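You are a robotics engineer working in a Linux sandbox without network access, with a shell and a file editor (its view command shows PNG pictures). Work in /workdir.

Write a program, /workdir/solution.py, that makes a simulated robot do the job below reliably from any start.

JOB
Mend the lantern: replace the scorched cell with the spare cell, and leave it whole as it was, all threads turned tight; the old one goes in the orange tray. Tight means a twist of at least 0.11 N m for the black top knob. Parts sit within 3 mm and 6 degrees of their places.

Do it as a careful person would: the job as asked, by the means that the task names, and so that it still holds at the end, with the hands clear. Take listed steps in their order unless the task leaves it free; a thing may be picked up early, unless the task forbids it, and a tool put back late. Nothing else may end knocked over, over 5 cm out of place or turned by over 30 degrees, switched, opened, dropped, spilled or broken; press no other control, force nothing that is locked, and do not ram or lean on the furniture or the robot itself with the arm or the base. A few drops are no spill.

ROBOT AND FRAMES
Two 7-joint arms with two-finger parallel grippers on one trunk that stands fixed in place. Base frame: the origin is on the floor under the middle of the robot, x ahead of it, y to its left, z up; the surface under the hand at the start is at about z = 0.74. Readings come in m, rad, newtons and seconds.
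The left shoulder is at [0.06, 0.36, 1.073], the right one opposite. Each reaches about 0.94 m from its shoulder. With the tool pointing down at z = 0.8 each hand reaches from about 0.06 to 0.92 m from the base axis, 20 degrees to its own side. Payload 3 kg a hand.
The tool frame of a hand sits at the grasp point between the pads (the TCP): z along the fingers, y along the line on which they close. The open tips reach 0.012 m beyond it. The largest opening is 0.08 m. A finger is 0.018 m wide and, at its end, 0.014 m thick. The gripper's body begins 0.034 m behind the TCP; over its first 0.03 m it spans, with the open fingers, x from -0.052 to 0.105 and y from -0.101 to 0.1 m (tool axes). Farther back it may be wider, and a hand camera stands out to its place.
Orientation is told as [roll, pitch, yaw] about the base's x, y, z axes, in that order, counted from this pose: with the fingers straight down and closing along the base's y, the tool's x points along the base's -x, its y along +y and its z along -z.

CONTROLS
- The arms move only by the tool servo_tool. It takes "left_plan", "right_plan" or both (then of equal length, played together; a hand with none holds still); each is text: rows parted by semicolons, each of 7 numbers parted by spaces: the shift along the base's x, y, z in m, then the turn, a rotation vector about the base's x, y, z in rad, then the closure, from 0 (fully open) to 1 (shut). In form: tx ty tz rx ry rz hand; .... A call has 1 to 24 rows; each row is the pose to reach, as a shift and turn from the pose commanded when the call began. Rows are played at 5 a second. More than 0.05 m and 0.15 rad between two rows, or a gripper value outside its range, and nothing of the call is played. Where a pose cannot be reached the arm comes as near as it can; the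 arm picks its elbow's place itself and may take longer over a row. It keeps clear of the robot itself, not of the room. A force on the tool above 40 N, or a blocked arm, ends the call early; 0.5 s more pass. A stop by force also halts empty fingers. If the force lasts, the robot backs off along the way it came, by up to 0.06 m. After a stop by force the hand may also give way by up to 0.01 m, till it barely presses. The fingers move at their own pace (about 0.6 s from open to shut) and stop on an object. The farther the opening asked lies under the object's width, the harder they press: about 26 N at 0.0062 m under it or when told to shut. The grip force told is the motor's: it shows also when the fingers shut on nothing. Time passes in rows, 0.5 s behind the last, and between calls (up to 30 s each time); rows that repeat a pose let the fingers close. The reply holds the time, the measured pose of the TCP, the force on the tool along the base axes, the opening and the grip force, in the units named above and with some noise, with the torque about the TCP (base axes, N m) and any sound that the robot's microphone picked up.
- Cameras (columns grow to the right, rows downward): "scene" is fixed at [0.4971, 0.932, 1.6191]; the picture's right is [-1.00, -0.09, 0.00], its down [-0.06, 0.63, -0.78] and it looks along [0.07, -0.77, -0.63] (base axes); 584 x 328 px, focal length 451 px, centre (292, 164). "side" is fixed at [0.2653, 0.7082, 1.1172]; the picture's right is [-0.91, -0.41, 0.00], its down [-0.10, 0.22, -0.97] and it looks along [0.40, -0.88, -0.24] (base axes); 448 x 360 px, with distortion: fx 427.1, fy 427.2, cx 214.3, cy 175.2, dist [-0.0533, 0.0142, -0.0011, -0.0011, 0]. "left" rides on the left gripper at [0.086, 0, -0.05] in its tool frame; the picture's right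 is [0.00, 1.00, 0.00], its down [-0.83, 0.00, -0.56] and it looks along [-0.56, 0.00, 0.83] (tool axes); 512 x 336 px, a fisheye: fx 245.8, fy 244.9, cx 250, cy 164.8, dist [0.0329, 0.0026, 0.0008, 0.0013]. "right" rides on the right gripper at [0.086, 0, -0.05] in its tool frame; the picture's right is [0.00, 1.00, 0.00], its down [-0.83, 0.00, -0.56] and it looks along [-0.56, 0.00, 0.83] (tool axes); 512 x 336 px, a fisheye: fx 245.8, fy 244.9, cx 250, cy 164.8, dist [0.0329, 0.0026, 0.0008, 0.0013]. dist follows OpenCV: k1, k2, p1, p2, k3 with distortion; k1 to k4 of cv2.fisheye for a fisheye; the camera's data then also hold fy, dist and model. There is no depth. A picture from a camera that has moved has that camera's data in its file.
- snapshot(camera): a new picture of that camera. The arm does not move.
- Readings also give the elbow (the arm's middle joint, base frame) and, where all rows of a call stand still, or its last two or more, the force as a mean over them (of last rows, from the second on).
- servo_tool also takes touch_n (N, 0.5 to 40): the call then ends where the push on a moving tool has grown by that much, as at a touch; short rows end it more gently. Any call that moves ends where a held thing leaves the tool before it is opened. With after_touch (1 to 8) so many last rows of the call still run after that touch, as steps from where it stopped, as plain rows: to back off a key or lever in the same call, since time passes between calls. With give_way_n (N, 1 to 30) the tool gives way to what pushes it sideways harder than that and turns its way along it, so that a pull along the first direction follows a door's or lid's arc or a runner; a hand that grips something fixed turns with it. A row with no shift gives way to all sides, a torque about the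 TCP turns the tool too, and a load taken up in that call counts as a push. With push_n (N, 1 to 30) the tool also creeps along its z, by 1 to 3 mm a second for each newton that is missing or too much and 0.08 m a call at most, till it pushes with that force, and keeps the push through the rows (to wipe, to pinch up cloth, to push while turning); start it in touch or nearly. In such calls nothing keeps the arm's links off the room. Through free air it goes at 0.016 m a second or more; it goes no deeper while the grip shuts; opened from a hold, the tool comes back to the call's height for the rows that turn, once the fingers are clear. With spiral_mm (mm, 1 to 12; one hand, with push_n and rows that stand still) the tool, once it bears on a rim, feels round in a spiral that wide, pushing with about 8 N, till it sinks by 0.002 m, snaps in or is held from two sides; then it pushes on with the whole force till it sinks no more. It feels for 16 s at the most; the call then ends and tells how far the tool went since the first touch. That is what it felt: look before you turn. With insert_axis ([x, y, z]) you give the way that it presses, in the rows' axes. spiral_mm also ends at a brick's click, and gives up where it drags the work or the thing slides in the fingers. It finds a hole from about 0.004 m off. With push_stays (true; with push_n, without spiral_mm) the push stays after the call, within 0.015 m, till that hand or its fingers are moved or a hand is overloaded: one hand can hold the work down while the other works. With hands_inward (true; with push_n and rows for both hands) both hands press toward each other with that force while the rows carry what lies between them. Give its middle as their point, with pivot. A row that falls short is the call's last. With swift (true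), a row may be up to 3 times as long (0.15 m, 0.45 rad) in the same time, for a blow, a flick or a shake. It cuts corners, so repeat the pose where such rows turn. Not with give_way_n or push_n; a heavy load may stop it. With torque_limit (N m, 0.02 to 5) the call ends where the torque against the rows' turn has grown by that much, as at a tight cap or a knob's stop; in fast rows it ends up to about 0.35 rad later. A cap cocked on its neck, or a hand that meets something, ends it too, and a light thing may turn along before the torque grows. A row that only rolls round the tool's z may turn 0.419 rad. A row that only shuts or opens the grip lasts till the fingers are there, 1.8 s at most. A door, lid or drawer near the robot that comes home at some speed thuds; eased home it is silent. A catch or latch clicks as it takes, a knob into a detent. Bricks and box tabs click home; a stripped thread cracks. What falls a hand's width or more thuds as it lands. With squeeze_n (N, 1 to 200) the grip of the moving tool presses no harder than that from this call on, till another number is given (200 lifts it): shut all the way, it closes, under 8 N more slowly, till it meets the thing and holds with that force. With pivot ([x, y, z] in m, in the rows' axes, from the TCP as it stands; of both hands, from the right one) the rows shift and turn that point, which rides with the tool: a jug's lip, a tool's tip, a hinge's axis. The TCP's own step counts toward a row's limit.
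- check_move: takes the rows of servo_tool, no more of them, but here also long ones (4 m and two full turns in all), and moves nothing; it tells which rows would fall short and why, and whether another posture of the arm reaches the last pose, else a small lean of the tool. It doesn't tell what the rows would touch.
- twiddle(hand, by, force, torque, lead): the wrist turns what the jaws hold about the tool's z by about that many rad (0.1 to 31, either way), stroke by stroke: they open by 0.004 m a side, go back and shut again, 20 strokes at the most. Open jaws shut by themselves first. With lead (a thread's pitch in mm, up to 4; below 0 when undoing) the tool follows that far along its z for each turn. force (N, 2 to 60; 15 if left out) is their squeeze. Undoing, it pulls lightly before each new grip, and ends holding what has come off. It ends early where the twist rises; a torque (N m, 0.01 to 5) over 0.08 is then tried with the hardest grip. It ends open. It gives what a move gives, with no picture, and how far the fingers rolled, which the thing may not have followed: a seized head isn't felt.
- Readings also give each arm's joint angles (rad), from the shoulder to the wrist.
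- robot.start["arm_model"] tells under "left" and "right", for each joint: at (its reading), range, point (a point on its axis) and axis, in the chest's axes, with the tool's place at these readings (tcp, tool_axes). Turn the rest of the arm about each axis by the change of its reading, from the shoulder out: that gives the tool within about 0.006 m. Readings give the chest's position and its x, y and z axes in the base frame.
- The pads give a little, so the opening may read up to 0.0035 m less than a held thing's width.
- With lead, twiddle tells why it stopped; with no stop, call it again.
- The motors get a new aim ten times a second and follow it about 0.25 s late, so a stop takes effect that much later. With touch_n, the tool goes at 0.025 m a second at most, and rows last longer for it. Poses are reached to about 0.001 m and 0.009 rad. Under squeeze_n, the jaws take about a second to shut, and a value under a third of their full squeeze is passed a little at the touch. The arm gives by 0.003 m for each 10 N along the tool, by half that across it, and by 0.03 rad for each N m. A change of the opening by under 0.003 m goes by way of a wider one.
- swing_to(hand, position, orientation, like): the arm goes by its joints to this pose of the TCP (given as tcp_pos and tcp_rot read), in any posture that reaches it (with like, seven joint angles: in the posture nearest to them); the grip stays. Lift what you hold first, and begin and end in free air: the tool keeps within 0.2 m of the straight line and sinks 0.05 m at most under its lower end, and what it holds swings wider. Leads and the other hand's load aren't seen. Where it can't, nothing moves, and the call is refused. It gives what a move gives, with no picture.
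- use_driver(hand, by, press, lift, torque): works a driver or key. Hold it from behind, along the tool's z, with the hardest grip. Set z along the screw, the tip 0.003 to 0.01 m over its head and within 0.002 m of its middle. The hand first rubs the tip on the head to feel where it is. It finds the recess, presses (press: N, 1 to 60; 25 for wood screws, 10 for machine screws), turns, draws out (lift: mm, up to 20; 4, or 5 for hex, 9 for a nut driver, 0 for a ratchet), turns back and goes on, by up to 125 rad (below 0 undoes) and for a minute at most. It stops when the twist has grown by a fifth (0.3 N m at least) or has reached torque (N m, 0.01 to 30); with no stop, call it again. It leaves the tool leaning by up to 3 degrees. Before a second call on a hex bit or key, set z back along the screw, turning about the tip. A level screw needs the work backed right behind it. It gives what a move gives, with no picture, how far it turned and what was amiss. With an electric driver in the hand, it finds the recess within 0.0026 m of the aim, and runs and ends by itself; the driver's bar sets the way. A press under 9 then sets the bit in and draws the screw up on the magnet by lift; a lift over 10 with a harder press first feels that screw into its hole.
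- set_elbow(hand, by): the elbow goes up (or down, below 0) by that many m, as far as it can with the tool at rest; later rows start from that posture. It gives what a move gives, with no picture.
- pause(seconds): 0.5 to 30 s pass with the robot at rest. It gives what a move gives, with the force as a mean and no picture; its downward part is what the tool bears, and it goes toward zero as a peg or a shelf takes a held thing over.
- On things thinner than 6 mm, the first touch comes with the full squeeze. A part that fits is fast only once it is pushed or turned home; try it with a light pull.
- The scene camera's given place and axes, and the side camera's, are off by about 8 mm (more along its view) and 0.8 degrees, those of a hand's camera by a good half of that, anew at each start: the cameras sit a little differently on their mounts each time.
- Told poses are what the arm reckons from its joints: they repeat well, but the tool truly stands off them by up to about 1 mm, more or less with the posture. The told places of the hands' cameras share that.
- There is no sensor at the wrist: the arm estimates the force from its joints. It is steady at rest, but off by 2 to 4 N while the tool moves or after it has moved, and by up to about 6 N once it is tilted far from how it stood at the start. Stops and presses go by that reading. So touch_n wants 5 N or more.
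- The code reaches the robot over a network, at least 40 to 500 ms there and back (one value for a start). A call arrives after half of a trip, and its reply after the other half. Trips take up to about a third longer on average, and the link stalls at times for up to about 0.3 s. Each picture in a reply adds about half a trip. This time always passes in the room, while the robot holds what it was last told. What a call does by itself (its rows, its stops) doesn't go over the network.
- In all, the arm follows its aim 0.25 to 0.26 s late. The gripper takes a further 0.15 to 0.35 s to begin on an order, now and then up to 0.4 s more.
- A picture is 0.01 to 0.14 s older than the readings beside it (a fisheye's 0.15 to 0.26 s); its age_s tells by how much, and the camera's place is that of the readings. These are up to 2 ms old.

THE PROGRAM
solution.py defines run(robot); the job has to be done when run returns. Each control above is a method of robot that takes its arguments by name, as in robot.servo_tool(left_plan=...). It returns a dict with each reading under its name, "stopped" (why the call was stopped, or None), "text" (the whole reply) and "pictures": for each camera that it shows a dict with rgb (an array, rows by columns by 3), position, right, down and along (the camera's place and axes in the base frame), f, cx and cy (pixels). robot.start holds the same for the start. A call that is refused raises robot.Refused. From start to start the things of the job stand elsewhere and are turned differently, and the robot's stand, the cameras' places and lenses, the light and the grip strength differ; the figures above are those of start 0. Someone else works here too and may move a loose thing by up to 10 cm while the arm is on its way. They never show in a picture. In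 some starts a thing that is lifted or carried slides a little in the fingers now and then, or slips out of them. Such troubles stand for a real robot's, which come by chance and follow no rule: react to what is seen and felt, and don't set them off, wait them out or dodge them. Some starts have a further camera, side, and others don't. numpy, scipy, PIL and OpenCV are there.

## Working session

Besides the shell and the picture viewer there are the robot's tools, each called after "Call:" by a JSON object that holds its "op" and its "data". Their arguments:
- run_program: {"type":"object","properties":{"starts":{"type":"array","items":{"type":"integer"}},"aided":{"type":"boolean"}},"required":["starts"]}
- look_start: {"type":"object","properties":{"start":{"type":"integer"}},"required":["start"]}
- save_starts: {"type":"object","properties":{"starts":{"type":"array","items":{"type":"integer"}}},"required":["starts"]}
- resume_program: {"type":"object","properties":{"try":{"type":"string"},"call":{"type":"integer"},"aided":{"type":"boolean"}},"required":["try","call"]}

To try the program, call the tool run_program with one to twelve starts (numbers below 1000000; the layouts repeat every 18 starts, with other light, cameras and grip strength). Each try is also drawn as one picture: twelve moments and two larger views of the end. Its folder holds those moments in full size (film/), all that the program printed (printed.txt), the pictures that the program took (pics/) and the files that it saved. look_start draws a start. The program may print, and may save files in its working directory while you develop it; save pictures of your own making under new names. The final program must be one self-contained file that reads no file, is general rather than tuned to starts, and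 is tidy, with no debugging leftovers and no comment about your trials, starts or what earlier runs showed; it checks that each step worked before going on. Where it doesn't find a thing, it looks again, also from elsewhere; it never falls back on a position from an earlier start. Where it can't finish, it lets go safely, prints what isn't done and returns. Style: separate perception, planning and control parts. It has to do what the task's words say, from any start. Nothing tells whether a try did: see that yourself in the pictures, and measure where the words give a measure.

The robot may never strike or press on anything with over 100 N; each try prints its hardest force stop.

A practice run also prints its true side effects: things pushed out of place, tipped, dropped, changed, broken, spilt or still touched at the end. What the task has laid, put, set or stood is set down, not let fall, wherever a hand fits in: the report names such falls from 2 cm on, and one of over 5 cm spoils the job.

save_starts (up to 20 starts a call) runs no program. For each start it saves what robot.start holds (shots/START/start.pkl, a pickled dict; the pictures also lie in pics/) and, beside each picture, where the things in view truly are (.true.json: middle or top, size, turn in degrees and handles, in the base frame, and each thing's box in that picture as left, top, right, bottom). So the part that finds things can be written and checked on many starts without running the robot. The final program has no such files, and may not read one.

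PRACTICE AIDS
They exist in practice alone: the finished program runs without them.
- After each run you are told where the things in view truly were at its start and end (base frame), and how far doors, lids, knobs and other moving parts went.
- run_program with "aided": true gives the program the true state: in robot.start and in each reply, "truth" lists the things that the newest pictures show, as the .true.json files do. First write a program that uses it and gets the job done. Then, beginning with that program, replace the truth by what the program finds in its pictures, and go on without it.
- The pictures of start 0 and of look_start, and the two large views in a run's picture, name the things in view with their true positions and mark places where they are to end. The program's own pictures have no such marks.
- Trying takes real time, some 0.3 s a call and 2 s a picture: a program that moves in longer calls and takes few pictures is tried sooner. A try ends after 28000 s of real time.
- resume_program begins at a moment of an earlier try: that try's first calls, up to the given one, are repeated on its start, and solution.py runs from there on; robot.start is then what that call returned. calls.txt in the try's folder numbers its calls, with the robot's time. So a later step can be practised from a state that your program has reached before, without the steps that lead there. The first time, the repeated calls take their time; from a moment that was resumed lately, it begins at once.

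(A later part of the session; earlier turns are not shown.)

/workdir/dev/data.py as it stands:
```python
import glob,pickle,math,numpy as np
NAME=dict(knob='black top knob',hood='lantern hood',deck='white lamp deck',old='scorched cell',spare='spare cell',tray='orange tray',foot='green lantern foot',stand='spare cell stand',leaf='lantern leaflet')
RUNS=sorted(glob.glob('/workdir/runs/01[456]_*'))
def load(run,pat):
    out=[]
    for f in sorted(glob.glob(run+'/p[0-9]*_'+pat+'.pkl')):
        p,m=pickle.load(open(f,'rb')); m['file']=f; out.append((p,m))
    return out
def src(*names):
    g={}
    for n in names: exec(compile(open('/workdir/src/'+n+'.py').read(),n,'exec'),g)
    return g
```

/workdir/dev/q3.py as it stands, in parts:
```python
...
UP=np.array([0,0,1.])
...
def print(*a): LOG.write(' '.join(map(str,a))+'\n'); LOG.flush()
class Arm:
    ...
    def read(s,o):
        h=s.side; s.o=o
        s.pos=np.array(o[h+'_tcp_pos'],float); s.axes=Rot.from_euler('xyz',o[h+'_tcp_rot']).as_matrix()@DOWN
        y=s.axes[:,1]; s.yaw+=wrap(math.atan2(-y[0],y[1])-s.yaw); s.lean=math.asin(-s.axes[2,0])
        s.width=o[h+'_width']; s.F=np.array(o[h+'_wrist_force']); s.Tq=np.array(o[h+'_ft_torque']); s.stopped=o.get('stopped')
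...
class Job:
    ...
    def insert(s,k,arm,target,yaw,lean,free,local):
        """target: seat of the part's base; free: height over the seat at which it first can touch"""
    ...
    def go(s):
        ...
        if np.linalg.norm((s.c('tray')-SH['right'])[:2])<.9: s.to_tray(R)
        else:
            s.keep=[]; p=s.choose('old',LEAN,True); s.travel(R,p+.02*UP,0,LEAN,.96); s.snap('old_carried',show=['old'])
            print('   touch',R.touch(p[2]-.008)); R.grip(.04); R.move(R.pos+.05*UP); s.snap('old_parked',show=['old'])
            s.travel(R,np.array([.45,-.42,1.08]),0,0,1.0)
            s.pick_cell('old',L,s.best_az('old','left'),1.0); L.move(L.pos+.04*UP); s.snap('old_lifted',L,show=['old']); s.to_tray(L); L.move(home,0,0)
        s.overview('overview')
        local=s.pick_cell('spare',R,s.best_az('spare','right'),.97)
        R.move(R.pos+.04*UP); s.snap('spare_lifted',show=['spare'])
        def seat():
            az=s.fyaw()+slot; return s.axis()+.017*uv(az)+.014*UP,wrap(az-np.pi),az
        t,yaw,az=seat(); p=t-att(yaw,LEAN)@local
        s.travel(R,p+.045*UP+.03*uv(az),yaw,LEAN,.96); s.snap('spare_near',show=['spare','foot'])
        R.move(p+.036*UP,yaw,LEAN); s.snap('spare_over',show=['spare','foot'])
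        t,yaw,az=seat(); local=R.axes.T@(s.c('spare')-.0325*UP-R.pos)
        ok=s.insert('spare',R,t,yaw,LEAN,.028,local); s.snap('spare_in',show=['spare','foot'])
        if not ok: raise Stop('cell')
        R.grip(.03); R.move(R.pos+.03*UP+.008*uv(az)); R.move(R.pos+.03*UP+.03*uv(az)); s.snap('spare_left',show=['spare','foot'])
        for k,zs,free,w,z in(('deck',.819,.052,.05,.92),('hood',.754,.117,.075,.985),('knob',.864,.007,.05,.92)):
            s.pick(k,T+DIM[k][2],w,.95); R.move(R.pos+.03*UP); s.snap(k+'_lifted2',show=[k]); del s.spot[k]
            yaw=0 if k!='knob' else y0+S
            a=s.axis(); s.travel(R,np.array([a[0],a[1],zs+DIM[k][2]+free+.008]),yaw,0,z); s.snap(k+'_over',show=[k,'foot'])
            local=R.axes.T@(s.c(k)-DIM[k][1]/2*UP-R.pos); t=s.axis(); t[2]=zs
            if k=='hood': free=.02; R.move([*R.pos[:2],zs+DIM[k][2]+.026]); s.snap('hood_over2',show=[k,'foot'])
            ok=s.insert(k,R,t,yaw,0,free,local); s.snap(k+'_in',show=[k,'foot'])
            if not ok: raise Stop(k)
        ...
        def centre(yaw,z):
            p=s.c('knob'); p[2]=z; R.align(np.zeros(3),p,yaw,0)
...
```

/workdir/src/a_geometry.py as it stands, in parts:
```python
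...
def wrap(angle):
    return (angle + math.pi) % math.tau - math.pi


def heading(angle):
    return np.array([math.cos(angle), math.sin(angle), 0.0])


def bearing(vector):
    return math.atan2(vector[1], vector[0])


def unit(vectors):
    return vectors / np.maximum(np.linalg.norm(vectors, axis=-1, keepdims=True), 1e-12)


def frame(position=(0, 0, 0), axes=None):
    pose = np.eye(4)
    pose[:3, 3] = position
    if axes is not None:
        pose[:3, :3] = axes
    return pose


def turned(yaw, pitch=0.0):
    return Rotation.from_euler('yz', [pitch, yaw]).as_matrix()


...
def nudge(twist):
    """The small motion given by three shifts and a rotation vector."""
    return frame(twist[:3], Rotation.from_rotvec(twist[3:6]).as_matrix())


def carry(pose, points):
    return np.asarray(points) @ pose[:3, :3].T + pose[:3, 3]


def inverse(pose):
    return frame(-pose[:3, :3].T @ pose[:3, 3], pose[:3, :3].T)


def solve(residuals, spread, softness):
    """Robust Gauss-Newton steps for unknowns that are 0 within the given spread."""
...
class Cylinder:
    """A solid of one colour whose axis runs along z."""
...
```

```bash
cd /workdir; cat > src/b_models.py <<'E'
# ======================================================================================
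# Models of the things
# ======================================================================================

GREEN, LIME, WHITE, DARK, PURPLE, RED, BROWN, ORANGE, YELLOW, WOOD, BARE, OTHER, HIDDEN = range(13)

CELL_LENGTH = 0.065
FLOOR = 0.014  # height of the foot's inner floor, on which cells and hood stand
SLOTS = [0.017 * heading(math.radians(angle)) for angle in (30, 150, 270)]
TRAY_SIZE = np.array([0.13, 0.10, 0.028])
TRAY_FLOOR = 0.004


def cell_solids(scorched):
    if scorched:
        return [Cylinder(BROWN, 0.009, 0, 0.057), Cylinder(DARK, 0.009, 0.057, CELL_LENGTH)]
    return [Cylinder(PURPLE, 0.009, 0, 0.057), Cylinder(RED, 0.009, 0.057, CELL_LENGTH - 0.0005),
            Cylinder(WHITE, 0.006, CELL_LENGTH - 0.0005, CELL_LENGTH)]


def foot_solids():
    return [Cylinder(GREEN, 0.040, 0, FLOOR), Cylinder(GREEN, 0.037, FLOOR, 0.024),
            Box(GREEN, (-0.092, -0.011, 0), (-0.038, 0.011, 0.026)),
            Box(RED, (-0.066, -0.005, 0.026), (-0.050, 0.005, 0.027)),
            Cylinder(WHITE, 0.003, FLOOR, 0.131)] + [Cylinder(DARK, 0.011, FLOOR, 0.042, slot) for slot in SLOTS]


def hood_solids():
    return [Cylinder(GREEN, 0.032, 0, 0.069), Cylinder(WHITE, 0.0255, 0.069, 0.107),
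            Cylinder(GREEN, 0.026, 0.107, 0.110)]


def deck_solids():
    return [Cylinder(LIME, 0.0255, 0, 0.004), Cylinder(WHITE, 0.011, 0.004, 0.034)]


def knob_solids():
    return [Cylinder(DARK, 0.008, 0, 0.008), Cylinder(DARK, 0.0145, 0.008, 0.020)]


def tray_solids():
    x, y, height = TRAY_SIZE * (0.5, 0.5, 1)
    return [Box(ORANGE, (-x, -y, 0), (x, y, TRAY_FLOOR))] + [
        Box(ORANGE, side * np.array(corner), side * np.array([x, y, side * height]))
        for side in (-1, 1) for corner in ((x - 0.003, -y, 0), (-x, y - 0.003, 0))]


def hand_solids(width):
    """What the hand hides from its own camera, in the tool frame."""
    solids = [Box(HIDDEN, (-0.034, -0.105, -0.1), (0.034, 0.105, -0.031))]
    for side in (-1, 1):
        for inner, outer, back, front, half in ((-0.0005, 0.016, -0.011, 0.013, 0.010), (0.006, 0.024, -0.02, -0.004, 0.011),
                                                (0.011, 0.034, -0.032, -0.016, 0.012)):
            solids.append(Box(HIDDEN, (-half, side * (width / 2 + inner), back), (half, side * (width / 2 + outer), front)))
    return solids


class Thing:
    """A rigid thing with its origin in the middle of its underside; it may ride on another one."""

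    def __init__(self, name, solids, seat=None):
        self.name, self.solids = name, solids
        self.seat = seat  # its place in the frame of the lantern's foot
        self.parent = None
        self.local = None

    def put(self, pose, parent=None):
        self.parent = parent
        self.local = pose if parent is None else inverse(parent.pose) @ pose

    def forget(self):
        self.parent = self.local = None

    def rides_on(self, other):
        return self is other or (self.parent is not None and self.parent.rides_on(other))

    @property
    def known(self):
        return self.local is not None

    @property
    def pose(self):
        return self.local if self.parent is None else self.parent.pose @ self.local

    @property
    def position(self):
        return self.pose[:3, 3]

    @property
    def axis(self):
        return self.pose[:3, 2]

    @property
    def yaw(self):
        return bearing(self.pose[:3, 0])

    @property
    def tilt(self):
        return math.acos(np.clip(self.axis[2], -1, 1))

    def skin(self, spacing=0.008):
        """Points all over it, in its own frame."""
        return np.vstack([solid.skin(spacing) for solid in self.solids])


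E
cat > src/c_perception.py <<'E'
# ======================================================================================
# Perception
# ======================================================================================

TABLE_RGB = np.array([120.0, 112.0, 92.0])
# Mean and spread of each colour as (red against green, blue against both, brightness), in logarithms.
PALETTE = {
}


def colour_features(rgb):
    logs = np.log(rgb + 6)
    return np.stack([logs[..., 0] - logs[..., 1], logs[..., 2] - logs[..., :2].mean(axis=-1), logs.mean(axis=-1)], -1)


def sample(image, pixels):
    """Values of an image at a 2-D array of pixel places."""
    pixels = pixels.astype(np.float32)
    return cv2.remap(image, pixels[..., 0], pixels[..., 1], cv2.INTER_LINEAR, borderMode=cv2.BORDER_REPLICATE)


class View:
    """A picture of a hand's fisheye camera, with the pose that the hand had."""

    def __init__(self, picture, hand, mount):
        self.hand = hand
        self.told = frame(picture['position'], np.column_stack([picture[key] for key in ('right', 'down', 'along')]))
        self.focal = np.array([picture['f'], picture['fy']])
        self.centre = np.array([picture['cx'], picture['cy']])
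        self.distortion = np.array(picture['dist'])
        self.remount(mount)
        self.rgb = self.balanced(picture['rgb'].astype(np.float32))
        self.size = np.array(self.rgb.shape[1::-1])
        self.colours = self.classified(cv2.GaussianBlur(self.rgb, (0, 0), 0.7))

    def remount(self, mount):
        """Takes the camera's offset from its told pose (six numbers) and of its focal length."""
        self.pose = self.told @ nudge(mount)
        self.zoom = 1 + mount[6]

    @staticmethod
    def balanced(rgb):
        """The picture with its colour cast and exposure taken from the table top."""
        pixels = rgb[::4, ::4].reshape(-1, 3)
        features = colour_features(pixels)
        table = colour_features(TABLE_RGB)
        for window in (0.12, 0.06):
            chosen = (np.abs(features - table) < (window, window, 0.6)).all(axis=1)
            if chosen.mean() < 0.03:
                return rgb
            table = np.median(features[chosen], axis=0)
        gain = TABLE_RGB / np.median(pixels[chosen], axis=0)
        return (rgb * gain / math.sqrt(gain.mean())).astype(np.float32)

    @staticmethod
    def classified(rgb):
        """For each colour of the palette, how likely each pixel is to have it."""
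        features = colour_features(rgb)
        likelihood = np.full((HIDDEN + 1, *rgb.shape[:2]), 0.0, np.float32)
        for colour, (mean, spread) in PALETTE.items():
            distance = (((features - mean) / spread) ** 2).sum(axis=-1)
            likelihood[colour] = (1 + distance / 6) ** -4.5 / np.prod(spread)
        likelihood[OTHER] = 1.0
        return likelihood / likelihood.sum(axis=0)

    def bend(self, angle):
        return angle * (1 + sum(k * angle ** (2 * i + 2) for i, k in enumerate(self.distortion)))

    def project(self, points):
        seen = carry(inverse(self.pose), points)
        angle = np.arctan2(np.linalg.norm(seen[..., :2], axis=-1, keepdims=True), seen[..., 2:])
        return self.centre + self.focal * self.zoom * self.bend(angle) * unit(seen[..., :2])

    def rays(self, pixels):
        bent = (pixels - self.centre) / (self.focal * self.zoom)
        angles = np.linspace(0, 1.8, 200)
        angle = np.interp(np.linalg.norm(bent, axis=-1, keepdims=True), self.bend(angles), angles)
        return np.concatenate([np.sin(angle) * unit(bent), np.cos(angle)], axis=-1) @ self.pose[:3, :3].T

    def ground(self, pixels, height):
        """Where the rays of these pixels come down to a height."""
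        rays, eye = self.rays(pixels), self.pose[:3, 3]
        return eye + rays * (height - eye[2]) / np.minimum(rays[..., 2:], -0.05)

    def contains(self, pixels, margin=4):
        """Which pixel places lie in the picture and clear of its black corners."""
        return (((pixels >= margin) & (pixels < self.size - margin)).all(axis=-1)
                & (np.linalg.norm(pixels - self.size / 2, axis=-1) < 0.53 * self.size[0]))

    def cast(self, things, pixels):
        """The solid and the colour that each pixel shows by the models; OTHER where there is none."""
        rays = self.rays(pixels)
        nearest = np.full(len(pixels), np.inf)
        solids, colours = np.full(len(pixels), None), np.full(len(pixels), OTHER)
        for thing in things + [self.hand]:
            back = inverse(thing.pose)
            eye, turned_rays = carry(back, self.pose[:3, 3]), rays @ back[:3, :3].T
            for solid in thing.solids:
                distance = solid.hit(eye, turned_rays)
                nearer = distance < nearest
                nearest[nearer], solids[nearer], colours[nearer] = distance[nearer], solid, solid.colour
        colours[~self.contains(pixels)] = HIDDEN
        return solids, colours


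class Edges:
    """The edges of a thing and of what rides on it: where the models put them, and where a view has them."""

    def __init__(self, view, things, thing, window):
        self.view = view
        points, tangents, owners = self.outline(things, thing)
        pixels = view.project(points)
        along = unit(view.project(points + 1e-4 * tangents) - pixels)
        normals = along[:, ::-1] * (1, -1)
        offsets = np.array([-2.0, -0.3, 0.3, 2.0])
        solids, colours = (values.reshape(4, -1) for values in
                           view.cast(things, (pixels + offsets[:, None, None] * normals).reshape(-1, 2)))
        before, after = solids[1] == owners, solids[2] == owners
        visible = ((before != after) & (colours[0] == colours[1]) & (colours[1] != colours[2])
                   & (colours[2] == colours[3]) & (colours != HIDDEN).all(axis=0))
        normals[after] *= -1
        inner, outer = np.where(after, colours[2], colours[1]), np.where(after, colours[1], colours[2])
        self.expected = int(visible.sum())
        self.points, self.pixels, self.normals = np.zeros((0, 3)), np.zeros((0, 2)), np.zeros((0, 2))
        self.owners = owners[:0]
        if self.expected:
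            pixels, normals = pixels[visible], normals[visible]
            shift, found = self.search(pixels, normals, inner[visible], outer[visible], window)
            self.points = carry(inverse(thing.pose), points[visible][found])
            self.pixels, self.normals = (pixels + shift[:, None] * normals)[found], normals[found]
            self.owners = owners[visible][found]

    def outline(self, things, thing):
        eye = self.view.pose[:3, 3]
        spacing = np.linalg.norm(thing.position + 0.03 * thing.axis - eye) / 120
        points, tangents, owners = [], [], []
        for member in (other for other in things if other.rides_on(thing)):
            pose = member.pose
            for solid in member.solids:
                for curve, direction in solid.outline(carry(inverse(pose), eye), spacing):
                    points.append(carry(pose, curve))
                    tangents.append(direction @ pose[:3, :3].T)
                    owners += [solid] * len(curve)
        return np.vstack(points), np.vstack(tangents), np.array(owners)

    def search(self, pixels, normals, inner, outer, window):
        """How far along each normal the inner colour gives way to the outer one, and whether it does."""
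        steps = np.arange(-window - 4, window + 4.1, 0.5)
        places = pixels[:, None] + steps[:, None] * normals[:, None]
        signal = np.zeros(places.shape[:2])
        for colour in set(inner) | set(outer) - {OTHER}:
            signal += sample(self.view.colours[colour], places) * ((inner == colour) * 1.0 - (outer == colour))[:, None]
        signal[outer == OTHER] *= 2
        drop = ndimage.correlate1d(signal, np.r_[[0.2] * 5, 0, [-0.2] * 5], axis=1)[:, 8:-8]
        best = np.argmax(drop - 0.25 * np.abs(steps[8:-8]) / window, axis=1)
        rows = np.arange(len(best))
        profile = sample(self.view.rgb, places)
        contrast = profile[rows, best + 3] - profile[rows, best + 13]
        slope = np.maximum(-np.gradient(np.einsum('nsc,nc->ns', profile, unit(contrast)), axis=1), 0) ** 2
        shift = steps[best + 8]
        for _ in range(3):
            weight = slope * np.exp(-((steps - shift[:, None]) / 1.6) ** 2) + 1e-9
            shift = (weight * steps).sum(axis=1) / weight.sum(axis=1)
        return shift, (drop[rows, best] > 0.6) & (np.linalg.norm(contrast, axis=1) > 8)

    def errors(self, pose):
        """Pixels from each edge that was found to the models' edge, with the thing at that pose."""
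        return ((self.view.project(carry(pose, self.points)) - self.pixels) * self.normals).sum(axis=1)


def fit(view, things, thing, spread, axes=None, windows=(10, 5, 3, 2)):
    """Moves a thing until its edges lie on those in the view, and returns them.

    The spread tells how far it may be off: three shifts and three turns, along the given axes.
    """
    anchor = frame(thing.position, axes)
    for window in windows:
        edges = Edges(view, things, thing, window)
        if len(edges.points) < 8:
            break
        rest = inverse(anchor) @ thing.pose
        twist = solve(lambda guess: edges.errors(anchor @ nudge(guess) @ rest), spread, 0.3 + window / 8)
        thing.put(anchor @ nudge(twist) @ rest, thing.parent)
        anchor = frame(thing.position, axes)
    return edges


def calibrate(views, things, thing, spread):
    """The camera's true mount, from several views of one standing thing, which it also places."""
    start, mount = thing.pose, np.zeros(7)
    matches = []
    for view in views:
        view.remount(mount)
        thing.put(start)
        slide(view, things, thing, 20)
        matches.append(fit(view, things, thing, (0.01, 0.01, 0.01, 0.02, 0.02, spread[5])))
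    thing.put(start)

    def errors(guess):
        for each in views:
            each.remount(guess[:7])
        return np.concatenate([edges.errors(start @ nudge(guess[7:])) for edges in matches])

    for _ in range(3):
        unknowns = solve(errors, np.r_[[0.003] * 3, [0.005] * 3, 0.002, spread], 0.6)
        errors(unknowns)
        thing.put(start @ nudge(unknowns[7:]))
        matches = [Edges(view, things, thing, 3) for view in views]
    return unknowns[:7]


def template(view, things, thing):
    """Pixels on a thing and in a band round it, with the colours that they should have."""
    members = [other for other in things if other.rides_on(thing)]
    corners = view.project(np.vstack([carry(member.pose, member.skin(0.02)) for member in members]))
    low, high = np.maximum(corners.min(axis=0), -40), np.minimum(corners.max(axis=0), view.size + 40)
    step = max(1.0, math.sqrt(np.prod(np.maximum(high - low, 1)) / 900))
    grid = np.stack(np.meshgrid(*(np.arange(a - 4 * step, max(a, b) + 4 * step, step) for a, b in zip(low, high))), -1)
    solids, colours = view.cast(things, grid.reshape(-1, 2))
    own = {solid for member in members for solid in member.solids}
    inside = np.array([solid in own for solid in solids]).reshape(grid.shape[:2])
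    colours = colours.reshape(inside.shape)
    band = ndimage.binary_dilation(inside, iterations=3) & (colours == OTHER)
    inside &= colours != HIDDEN
    return grid[inside], colours[inside], grid[band]


def agreement(view, inside, colours, band, shifts):
    """For each shift of a template, the share of right colours on it less that of those colours round it."""
    def mean(image, pixels):
        return sample(image, shifts[:, None] + pixels).mean(axis=1) if len(pixels) else 0

    present = np.unique(colours)
    shares = np.array([(colours == colour).mean() for colour in present]) ** 0.5
    score = sum(share * mean(view.colours[colour], inside[colours == colour]) for colour, share in zip(present, shares))
    return score / shares.sum() - 0.5 * mean(view.colours[present].sum(axis=0), band)


def slide(view, things, thing, reach):
    """Slides a thing over the table to where its colours match best, by up to so many pixels."""
    inside, colours, band = template(view, things, thing)
    if len(inside) < 12:
        return 0.0
    steps = np.linspace(-reach, reach, 17)
    shifts = np.stack(np.meshgrid(steps, steps), -1).reshape(-1, 2)
    scores = agreement(view, inside, colours, band, shifts)
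    middle = thing.position + thing.axis * thing.skin(0.02)[:, 2].mean()
    moved = view.ground(view.project(middle) + shifts[np.argmax(scores)], middle[2]) - middle
    thing.put(frame(moved) @ thing.pose, thing.parent)
    return scores.max()


E
cat > dev/scene.py <<'E'
import sys; sys.path.insert(0,'/workdir/dev')
from data import *
import cv2
G=src('a_geometry','b_models','c_perception'); globals().update({k:v for k,v in G.items() if not k.startswith('__')})
def mkview(p,m,mount=np.zeros(7)):
    h=Thing('hand',hand_solids(m['width'])); h.put(frame(m['pos'],m['axes']))
    return View(p,h,mount)
H=dict(knob=.02,hood=.11,deck=.034,old=.065,spare=.065)
def truth_scene(m):
    """things at their true poses; None for tilted ones"""
    A=m['all']; T={}
    f=A[NAME['foot']]; y=math.radians(f['yaw']); p=np.array(f['centre'])+.026*heading(y); p[2]=TABLE
    foot=T['foot']=Thing('foot',foot_solids()); foot.put(frame(p,turned(y)))
    for i in(0,1):
        c=T['c%d'%i]=Thing('cell',cell_solids(False)); c.put(foot.pose@frame(SLOTS[i]+FLOOR*UP),foot)
    for k,s in(('knob',knob_solids()),('hood',hood_solids()),('deck',deck_solids()),('old',cell_solids(True)),('spare',cell_solids(False))):
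        a=A.get(NAME[k]); t=Thing(k,s)
        seat={'knob':.124*UP,'hood':FLOOR*UP,'deck':.079*UP}.get(k,SLOTS[2]+FLOOR*UP)
        if a is None:
            if k=='spare': continue
            t.put(foot.pose@frame(seat),foot)
        elif a.get('tilt',0)>4: continue
        else:
            p=np.array(a['centre'])-H[k]/2*UP
            if np.linalg.norm(p-carry(foot.pose,seat))<.0025 : t.put(foot.pose@frame(seat),foot)
            else:
                if abs(p[2]-TABLE)<.0015: p[2]=TABLE
                t.put(frame(p))
        T[k]=t
    a=A.get(NAME['tray'])
    if a: t=T['tray']=Thing('tray',tray_solids()); t.put(frame([*a['centre'][:2],TABLE],turned(math.radians(a['yaw']))))
    return T
COL=np.array([[0,140,0],[0,255,0],[255,255,255],[40,40,40],[160,0,255],[255,0,0],[120,70,60],[255,128,0],[255,255,0],[150,110,0],[160,150,120],[0,200,255],[0,0,160]],np.uint8)
def labels(v,things):
    g=np.stack(np.meshgrid(np.arange(512.),np.arange(336.)),-1).reshape(-1,2)
    return v.cast(things,g)[1].reshape(336,512)
def overlay(v,things,scale=2):
    g=np.stack(np.meshgrid((np.arange(512*scale)+.5)/scale-.5,(np.arange(336*scale)+.5)/scale-.5),-1).reshape(-1,2)
    L=v.cast(things,g)[1].reshape(336*scale,512*scale)
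    im=cv2.resize((255*np.clip(v.rgb/255,0,1)**.7).astype(np.uint8),None,fx=scale,fy=scale,interpolation=cv2.INTER_CUBIC)
    e=(L!=np.roll(L,1,0))|(L!=np.roll(L,1,1)); im[e]=[255,255,0]
    return im
def save(name,ims,cols):
    h,w=ims[0].shape[:2]; M=np.zeros((-(-len(ims)//cols)*h,cols*w,3),np.uint8)
    for k,i in enumerate(ims): M[k//cols*h:k//cols*h+h,k%cols*w:k%cols*w+w]=i
    cv2.imwrite('/workdir/v/'+name,M[...,::-1])
E
cat > dev/t1.py <<'E'
from scene import *
from scipy import ndimage
S={}
for r in RUNS[::2]:
    for pat in('calib[1-3]','knob_hover','deck_hover','cells','old_hover','spare_hover','deck_parked','tray_done','old_lifted','spare_over'):
        for p,m in load(r,pat):
            v=mkview(p,m); T=truth_scene(m); L=labels(v,list(T.values())); F=colour_features(cv2.GaussianBlur(v.rgb,(0,0),.7))
            for c in range(BARE):
                k=ndimage.binary_erosion(L==c,iterations=3 if c not in(RED,) else 2)
                if k.sum()>10: S.setdefault(c,[]).append(F[k][np.random.randint(k.sum(),size=100)])
            S.setdefault(BARE,[]).append(F[20:120,60:450][L[20:120,60:450]==OTHER][::200])
for c in sorted(S):
    X=np.vstack(S[c]); q=np.percentile(X,[16,50,84],axis=0); print(c,len(X),q[1].round(3),((q[2]-q[0])/2).round(3))
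E
python3 dev/t1.py
```

```text
0 17500 [-0.432 -0.118  3.785] [0.163 0.059 0.363]
1 6000 [-0.732 -0.143  3.901] [0.197 0.04  0.25 ]
2 16100 [-0.005 -0.068  4.694] [0.052 0.062 0.451]
3 17300 [-0.02  -0.007  3.629] [0.068 0.088 0.404]
4 13700 [0.295 0.346 4.14 ] [0.089 0.258 0.264]
5 13700 [ 0.416 -0.332  4.204] [0.522 0.27  0.441]
6 6300 [ 0.252 -0.112  3.733] [0.082 0.044 0.242]
7 14900 [ 0.666 -0.804  4.165] [0.197 0.283 0.392]
10 31643 [ 0.064 -0.22   4.716] [0.008 0.01  0.171]
```

```bash
cd /workdir; python3 - <<'E'
s=open('src/c_perception.py').read()
s=s.replace("PALETTE = {\n}","""PALETTE = {
    GREEN: ((-0.47, -0.11, 3.8), (0.12, 0.06, 0.4)),
    LIME: ((-0.80, -0.14, 3.9), (0.12, 0.05, 0.3)),
    WHITE: ((-0.01, -0.05, 4.8), (0.03, 0.06, 0.35)),
    DARK: ((-0.01, 0.0, 3.55), (0.06, 0.09, 0.4)),
    PURPLE: ((0.31, 0.5, 4.1), (0.08, 0.12, 0.3)),
    RED: ((1.0, -0.5, 4.0), (0.2, 0.12, 0.35)),
    BROWN: ((0.26, -0.11, 3.73), (0.07, 0.05, 0.3)),
    ORANGE: ((0.72, -0.88, 4.1), (0.12, 0.12, 0.35)),
    YELLOW: ((0.15, -1.1, 4.3), (0.06, 0.25, 0.35)),
    WOOD: ((0.28, -0.6, 4.2), (0.06, 0.1, 0.3)),
    BARE: ((0.064, -0.22, 4.6), (0.02, 0.03, 0.3)),
}""")
s=s.replace("likelihood[OTHER] = 1.0","likelihood[OTHER] = 0.5")
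open('src/c_perception.py','w').write(s)
E
cat > dev/t2.py <<'E'
from scene import *
import time
M={}
for r in RUNS:
    L=load(r,'calib*')+load(r,'knob_hover')[:1]; vs=[mkview(p,m) for p,m in L]; T=truth_scene(L[0][1]); things=list(T.values()); f=T['foot']; p0=f.pose.copy()
    t=time.time(); mount=calibrate(vs,things,f,(.01,.01,.003,0,0,.1)); M[r]=mount
    E=[Edges(v,things,f,3) for v in vs]; e=np.concatenate([x.errors(f.pose) for x in E])
    print(r[-11:],(mount[:3]*1e3).round(1),np.degrees(mount[3:6]).round(2),'zoom %.4f'%mount[6],'err',((f.position-p0[:3,3])*1e3).round(1),'%.1f'%math.degrees(wrap(f.yaw-bearing(p0[:3,0]))),'mad %.2f'%np.median(abs(e)),len(e),sum(x.expected for x in E),'%.1fs'%(time.time()-t))
pickle.dump(M,open('/workdir/dev/mounts.pkl','wb'))
save('a.png',[overlay(v,things) for v in vs[2:]],2)
E
python3 dev/t2.py
```

```text
/014_start0 [-4.4  0.3  6.2] [ 0.03  0.25 -0.22] zoom -0.0089 err [-0.7 -0.9 -1.7] 0.3 mad 0.50 2175 2264 2.0s
/014_start9 [-5.2  3.9 -7. ] [ 0.4   0.   -0.42] zoom -0.0050 err [ 0.1 -1.1 -0. ] 0.5 mad 0.54 2211 2329 1.8s
/015_start1 [-2.3  4.9 -5.7] [-0.05  0.48 -0.55] zoom -0.0037 err [ 0.6 -0.9  0.9] 0.4 mad 0.55 2220 2334 1.9s
015_start10 [2.8 2.7 2.1] [-0.06  0.81 -0.31] zoom -0.0052 err [-1.   0.5 -0.4] 0.1 mad 0.61 2226 2356 1.9s
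015_start11 [-0.4  1.3  1.8] [-0.13  0.61 -0.02] zoom -0.0040 err [ 0.1  0.2 -1.7] 0.2 mad 0.56 2266 2355 1.9s
015_start12 [ 0.5 -1.3 -1.1] [-0.03  0.9   0.22] zoom -0.0064 err [ 1.2  0.2 -0.9] 0.7 mad 0.42 2276 2344 1.9s
015_start13 [ 1.4 -2.2  5. ] [0.14 0.89 0.02] zoom -0.0037 err [ 0.8  0.4 -0.5] 0.6 mad 0.49 2398 2475 2.0s
015_start14 [-1.2 -3.2 -6.5] [ 0.06 -0.52 -0.55] zoom -0.0072 err [ 0.2  1.1 -0.5] 0.4 mad 0.46 2306 2383 1.9s
/015_start2 [  5.6  -2.9 -12.1] [-0.11  0.44 -0.34] zoom -0.0093 err [ 0.9  1.3 -0.8] 0.6 mad 0.44 2124 2241 1.9s
/015_start3 [ 5.3 -1.5  3.6] [-0.09  0.53 -0.05] zoom -0.0075 err [-0.2 -1.  -1.7] -0.3 mad 0.47 2145 2253 1.6s
/015_start4 [-3.9 -3.3  1.6] [0.07 0.46 0.04] zoom -0.0137 err [ 0.1  0.4 -1.2] 0.7 mad 0.55 2250 2362 1.2s
/015_start6 [-2.8  1.9 -1. ] [ 0.   -0.2  -0.58] zoom -0.0091 err [-0.   0.4 -0.4] -0.3 mad 0.44 2124 2198 1.3s
/015_start7 [3.7 0.9 8.2] [0.11 0.1  0.36] zoom -0.0055 err [-0.6  0.2 -1.5] 0.6 mad 0.55 2301 2427 1.4s
/015_start8 [ 5.3  2.5 -7.1] [ 0.26  0.28 -0.3 ] zoom -0.0054 err [-0.3 -0.7 -1.4] 0.4 mad 0.52 2174 2307 1.6s
016_start14 [-0.8 -3.3 -6.3] [ 0.06 -0.68 -0.33] zoom -0.0069 err [ 0.2  0.9 -0.9] 0.1 mad 0.42 2297 2385 1.6s
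016_start15 [ 0.5 -0.2 -4.5] [ 0.24  0.35 -0.59] zoom -0.0071 err [ 0.7 -0.1 -1.3] 1.0 mad 0.45 2206 2312 1.7s
016_start16 [-6.7  2.6 -1.7] [-0.08  0.3   0.29] zoom -0.0072 err [ 0.1  0.7 -0. ] -0.4 mad 0.58 2286 2355 1.7s
016_start17 [-1.5  2.2  2.1] [0.39 0.14 0.01] zoom -0.0059 err [ 0.5 -0.7 -0.3] 0.2 mad 0.44 2279 2392 1.7s
016_start18 [-0.9  2.5  5.8] [-0.07  0.57  0.  ] zoom -0.0077 err [-0.2 -1.3 -1.5] 0.4 mad 0.49 2131 2256 1.7s
016_start19 [0.4 1.1 1.1] [ 0.27  0.29 -0.13] zoom -0.0049 err [-1.  -0.  -0.2] 0.0 mad 0.56 2320 2414 1.8s
016_start20 [-2.2  3.  -3.1] [ 0.28  0.43 -0.02] zoom -0.0086 err [ 0.4  0.7 -1. ] 0.2 mad 0.48 2175 2258 1.6s
016_start21 [ 1.3  0.4 -1.2] [ 0.07  0.46 -0.41] zoom -0.0096 err [ 0.4  0.7 -0.4] -0.4 mad 0.48 2106 2201 1.7s
016_start25 [-1.6  3.7  2.1] [-0.11  0.56 -0.06] zoom -0.0055 err [-0.5  2.1 -0.2] 0.9 mad 0.60 2274 2372 1.7s
/016_start4 [-3.9 -2.5  1.3] [0.25 0.44 0.04] zoom -0.0119 err [ 0.1  0.4 -1. ] 0.8 mad 0.52 2239 2352 1.7s
/016_start5 [-2.8  2.  -5. ] [ 0.12  0.32 -0.05] zoom -0.0078 err [-0.3 -0.  -1.3] -0.2 mad 0.47 2100 2169 1.7s
/016_start6 [-2.5  1.9 -1.2] [-0.02 -0.27 -0.48] zoom -0.0086 err [-0.1  0.5 -0.4] -0.3 mad 0.48 2116 2196 1.4s
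```

View /workdir/v/a.png

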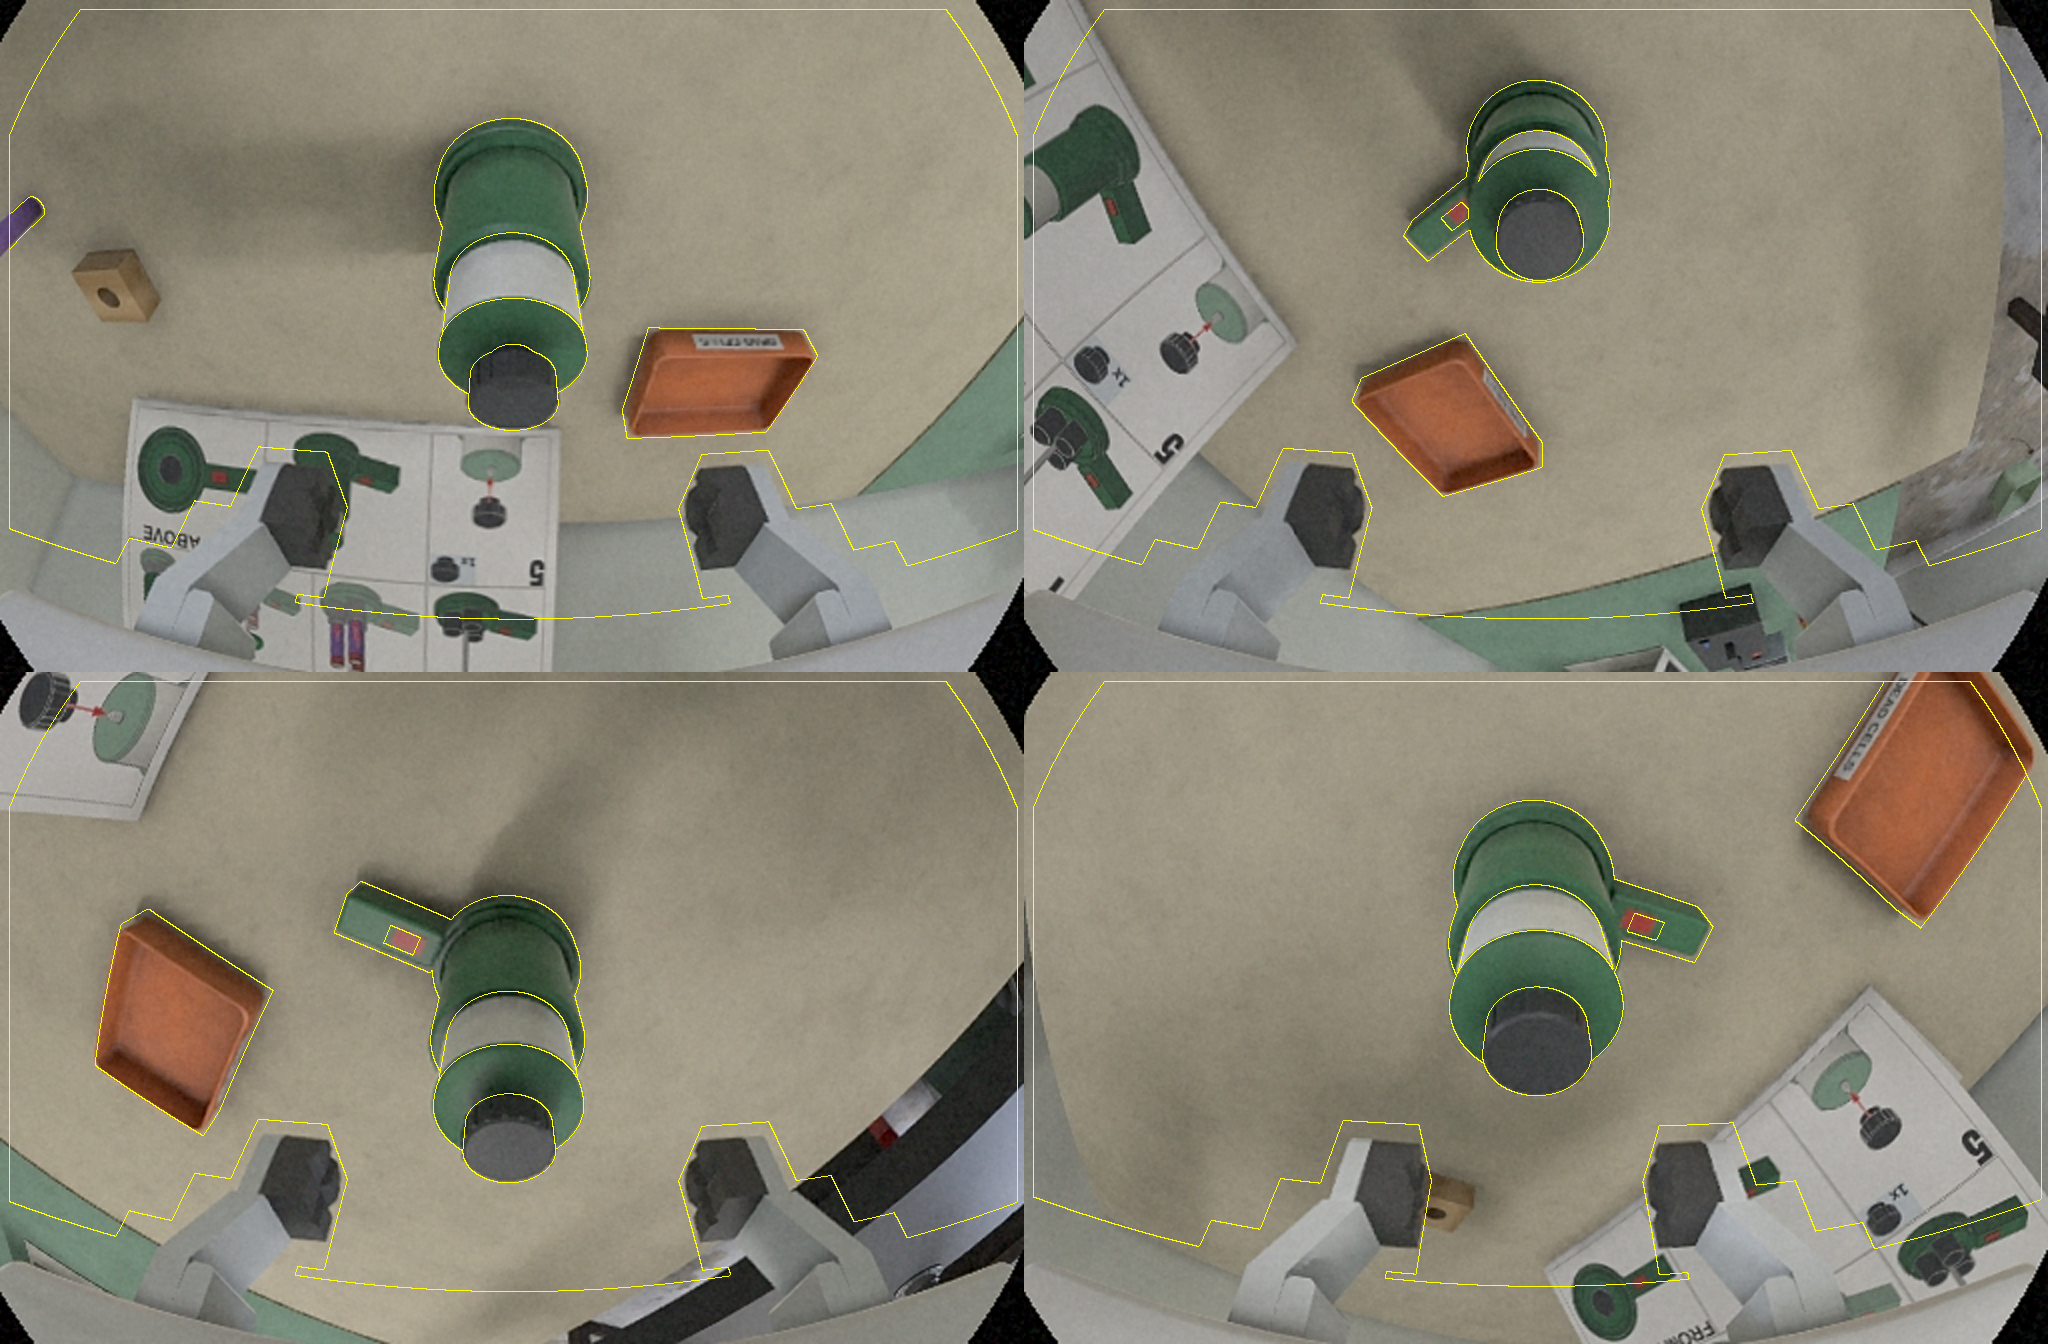

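```bash
cd /workdir; python3 - <<'E'
s=open('src/b_models.py').read()
a=s.index('    solids = [Box(HIDDEN'); b=s.index('class Thing')
s=s[:a]+'''    solids = [Box(HIDDEN, (-0.032, -0.105, -0.1), (0.032, 0.105, -0.035))]
    for side in (-1, 1):
        for inner, outer, back, front in ((0, 0.0145, -0.010, 0.011), (0.006, 0.021, -0.021, -0.006),
                                          (0.011, 0.028, -0.036, -0.018)):
            solids.append(Box(HIDDEN, (-0.01, side * (width / 2 + inner), back), (0.01, side * (width / 2 + outer), front)))
    return solids


'''+s[b:]
open('src/b_models.py','w').write(s)
E
cat > dev/dims.py <<'E'
import scene
from scene import *
import scipy.sparse as sp, scipy.sparse.linalg as spl, os, json
D0=dict(f_r=40,f_lo=0,f_h=14,l_r=37,l_h=24,h_end=92,h_w=11,h_h=26,h_lo=0,s_a=65,s_b=49,s_w=6,s_h=27,rod_r=3,rod_h=131,sl_r=11,sl_h=42,slot=17,
 hd_r=32,hd_lo=0,hd_h=66,hd_r2=29,hd_h2=71,hd_wr=25.5,hd_wh=107,hd_cr=26,hd_ch=110,dk_r=25.5,dk_lo=0,dk_h=4,dk_tr=11,dk_th=34,k_hr=8,k_lo=0,k_hh=8,k_r=14.5,k_h=20,
 c_r=9,c_lo=0,c_b=57,c_rr=9,c_h=64.5,c_wr=6,o_b=57,o_h=65,o_r=9,t_x=64,t_y=49,t_h=28)
D=json.load(open('/workdir/dev/dims.json')) if os.path.exists('/workdir/dev/dims.json') else dict(D0)
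def build(D):
    d=type('o',(),{k:v/1000 for k,v in D.items()}); C=Cylinder
    x,y,h=d.t_x,d.t_y,d.t_h
    return dict(foot=[C(GREEN,d.f_r,d.f_lo,d.f_h),C(GREEN,d.l_r,d.f_h,d.l_h),Box(GREEN,(-d.h_end,-d.h_w,d.h_lo),(-.036,d.h_w,d.h_h)),Box(RED,(-d.s_a,-d.s_w,d.h_h),(-d.s_b,d.s_w,d.h_h+.0005)),C(WHITE,d.rod_r,FLOOR,d.rod_h)]+[C(DARK,d.sl_r,FLOOR,d.sl_h,s/.017*d.slot) for s in SLOTS],
     hood=[C(GREEN,d.hd_r,d.hd_lo,d.hd_h),C(GREEN,d.hd_r2,d.hd_h,d.hd_h2),C(WHITE,d.hd_wr,d.hd_h2,d.hd_wh),C(GREEN,d.hd_cr,d.hd_wh,d.hd_ch)],
     deck=[C(LIME,d.dk_r,d.dk_lo,d.dk_h),C(WHITE,d.dk_tr,d.dk_h,d.dk_th)],knob=[C(DARK,d.k_hr,d.k_lo,d.k_hh),C(DARK,d.k_r,d.k_hh,d.k_h)],
     cell=[C(PURPLE,d.c_r,d.c_lo,d.c_b),C(RED,d.c_rr,d.c_b,d.c_h),C(WHITE,d.c_wr,d.c_h,d.c_h+.0005)],old=[C(BROWN,d.c_r,d.c_lo,d.o_b),C(DARK,d.o_r,d.o_b,d.o_h)],
     tray=[Box(ORANGE,(-x,-y,0),(x,y,h))])
def vec(s): return np.r_[s.radius,s.low,s.high,s.centre[:2],0] if isinstance(s,Cylinder) else np.r_[s.low,s.high]
K=list(D); B=build(D)
dS={}
for j,k in enumerate(K):
    B2=build({**D,k:D[k]+1})
    for n in B:
        for i,(a,b) in enumerate(zip(B[n],B2[n])): dS.setdefault((n,i),np.zeros((6,len(K))))[:,j]=vec(b)-vec(a)
def dress(T):
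    for k,t in T.items():
        n=k if k in B else 'cell'; t.solids=build(D)[n]
        for i,s in enumerate(t.solids): s.key=(n,i); s.thing=t
M=pickle.load(open('/workdir/dev/mounts.pkl','rb'))
JOBS=[('knob_hover','foot',0),('un0','foot',0),('hood_hover','foot',0),('deck_hover','foot',0),('cells','foot',0),('old_hover','foot',0),('old_lifted','foot',0),('spare_left','foot',0),('hood_on','foot',0),('done','foot',0),('deck_on','foot',0),
 ('spare_hover','spare',0),('spare_around','spare',0),('deck_parked','deck',0),('knob_parked','knob',0),('hood_parked','hood',0),('hood_lifted','hood',1),('deck_lifted','deck',1),('knob_lifted','knob',1),('spare_lifted','spare',1),('old_lifted','old',1),('deck_around','deck',0),('knob_around','knob',0),('calib2','tray',0),('tray_done','tray',0)]
def block(v,things,t,mount,held):
    e=Edges(v,things,t,3)
    if len(e.points)<20: return None
    P=t.pose; r=e.errors(P); W=carry(P,e.points)
    g=np.stack([((v.project(W+1e-5*a)-v.project(W))*e.normals).sum(1)/1e-5 for a in np.eye(3)],1)
    Jp=np.c_[g,np.cross(W-P[:3,3],g)]
    Jm=[]
    for a in np.eye(7): v.remount(mount+1e-5*a); Jm.append((e.errors(P)-r)/1e-5)
    v.remount(mount); Jd=np.zeros((len(r),len(K)))
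    for s in set(e.owners):
        k=e.owners==s; Q=s.thing.pose; q=carry(inverse(Q),W[k]); gl=g[k]@Q[:3,:3]
        if isinstance(s,Cylinder): A=np.c_[(unit((q-s.centre)[:,:2])*gl[:,:2]).sum(1),gl[:,2]*(abs(q[:,2]-s.low)<1e-7),gl[:,2]*(abs(q[:,2]-s.high)<1e-7),gl[:,:2],0*gl[:,0]]
        else: A=np.c_[gl*(abs(q-s.low)<1e-7),gl*(abs(q-s.high)<1e-7)]
        Jd[k]=A@dS[s.key]
    return r,Jp,np.array(Jm).T,Jd
def one(run):
    mount=M[run]; nd=len(K); Hs=np.zeros((nd+11,nd+11)); bs=np.zeros(nd+11); allr=[]
    def add(bl,spread,shared):
        r,Jp,Jm,Jd=bl; w=1/(.4**2+r**2)*.15; allr.append(r)
        Js=np.c_[Jd,Jm,Jp[:,[0,1,5]]*shared,Jp[:,2]]; A=Js.T*w@Js; Bm=Js.T*w@Jp; C=np.linalg.inv(Jp.T*w@Jp+np.diag(np.array(spread,float)**-2))
        Hs[:]+=A-Bm@C@Bm.T; bs[:]+=Js.T@(w*r)-Bm@C@(Jp.T@(w*r))
    L=load(run,'calib*'); vs=[mkview(p,m,mount) for p,m in L]; T=truth_scene(L[0][1]); dress(T); th=list(T.values()); f=T['foot']
    P=f.pose.copy(); tw=np.zeros(6)
    for _ in range(2):
        Es=[Edges(v,th,f,3) for v in vs]; P=f.pose; f.put(P@nudge(solve(lambda g:np.concatenate([e.errors(P@nudge(g)) for e in Es]),(.01,.01,0,0,0,.1),.5)))
    for v in vs: add(block(v,th,f,mount,0),(2e-4,2e-4,2e-4,1e-6,1e-6,1e-6),1)
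    for pat,k,held in JOBS:
        for p,m in load(run,pat)[-1 if pat=='deck_around' else 0:][:1]:
            if m['side']!='right': continue
            T=truth_scene(m)
            if k not in T: continue
            dress(T); th=list(T.values()); t=T[k]; v=mkview(p,m,mount)
            if t.parent is not None: continue
            fit(v,th,t,(.002,.002,.002,.02,.02,0) if held else (.002,.002,0,0,0,.03*(k in('foot','tray'))),windows=(5,3))
            bl=block(v,th,t,mount,held)
            if bl: add(bl,(.002,.002,.002,.01,.01,1e-6) if held else (.002,.002,3e-4,1e-6,1e-6,.03 if k in('foot','tray') else 1e-6),0)
    pr=np.r_[[.005]*3,[.008]*3,float(os.environ.get('ZS',.005)),.01,.01,.1,.0005]**-2; Hs[nd:,nd:]+=np.diag(pr); bs[nd:nd+7]+=pr[:7]*mount
    return Hs,bs,np.concatenate(allr)
if __name__=='__main__':
    from multiprocessing import Pool
    with Pool(2) as pool: R=pool.map(one,RUNS)
    nd=len(K); Hd=np.eye(nd)/1.5**2; bd=np.array([(D[k]-D0[k]) for k in K])/1.5**2
    for Hs,bs,_ in R:
        Ci=np.linalg.inv(Hs[nd:,nd:]); Hd+=Hs[:nd,:nd]-Hs[:nd,nd:]@Ci@Hs[nd:,:nd]; bd+=bs[:nd]-Hs[:nd,nd:]@Ci@bs[nd:]
    dd=-np.linalg.solve(Hd,bd); tz=[]
    for run,(Hs,bs,_) in zip(RUNS,R):
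        x=-np.linalg.solve(Hs[nd:,nd:],bs[nd:]+Hs[nd:,:nd]@dd); M[run]=M[run]+x[:7]; tz.append(x[-1])
    for k,d in zip(K,dd): D[k]+=d
    json.dump(D,open('/workdir/dev/dims.json','w')); pickle.dump(M,open('/workdir/dev/mounts.pkl','wb'))
    A=np.array(list(M.values())); print('mad %.3f step %.2f'%(np.median(abs(np.concatenate([r[2] for r in R]))),abs(dd).max()),'mount mean',(A.mean(0)*1e3).round(1),'sd',(A.std(0)*1e3).round(1),'tz %.2f %.2f'%(np.mean(tz)*1e3,np.std(tz)*1e3))
    if os.environ.get('SHOW'): print({k:round(float(v),1) for k,v in D.items()})
E
export OMP_NUM_THREADS=1 OPENBLAS_NUM_THREADS=1; time python3 dev/dims.py; python3 dev/dims.py; python3 dev/dims.py; SHOW=1 python3 dev/dims.py
```

```text
mad 0.603 step 3.96 mount mean [-0.5  0.6 -1.   0.1  4.8 -2.6 -4.6] sd [3.3 2.4 4.8 2.8 6.7 4.7 1.5] tz 0.09 0.13
mad 0.365 step 1.32 mount mean [-0.4  0.4 -1.  -1.2  4.4 -2.3 -3.6] sd [3.3 2.4 4.8 2.8 6.8 4.8 1.1] tz 0.05 0.14
mad 0.270 step 0.85 mount mean [-0.3  0.2 -1.  -2.1  4.  -1.8 -3. ] sd [3.3 2.5 4.9 2.8 6.9 4.8 1.1] tz 0.01 0.15
mad 0.243 step 0.43 mount mean [-0.3  0.1 -1.1 -2.6  3.8 -1.5 -2.6] sd [3.3 2.5 4.9 2.8 6.9 4.9 1.3] tz -0.01 0.15
{'f_r': 39.6, 'f_lo': 0.6, 'f_h': 13.3, 'l_r': 36.7, 'l_h': 20.7, 'h_end': 91.0, 'h_w': 10.1, 'h_h': 23.7, 'h_lo': 0.2, 's_a': 62.3, 's_b': 45.9, 's_w': 5.3, 's_h': 27.0, 'rod_r': 2.9, 'rod_h': 130.5, 'sl_r': 11.4, 'sl_h': 41.0, 'slot': 17.7, 'hd_r': 31.7, 'hd_lo': -1.0, 'hd_h': 71.5, 'hd_r2': 28.2, 'hd_h2': 75.0, 'hd_wr': 26.1, 'hd_wh': 105.7, 'hd_cr': 26.1, 'hd_ch': 108.7, 'dk_r': 26.8, 'dk_lo': -0.4, 'dk_h': 3.7, 'dk_tr': 11.0, 'dk_th': 33.6, 'k_hr': 8.6, 'k_lo': -0.2, 'k_hh': 8.9, 'k_r': 14.8, 'k_h': 18.8, 'c_r': 9.0, 'c_lo': -1.0, 'c_b': 53.8, 'c_rr': 9.0, 'c_h': 63.9, 'c_wr': 6.9, 'o_b': 54.3, 'o_h': 63.8,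 'o_r': 9.0, 't_x': 64.1, 't_y': 49.1, 't_h': 25.7}
real	0m38.460s
user	1m12.926s
sys	0m0.779s
```

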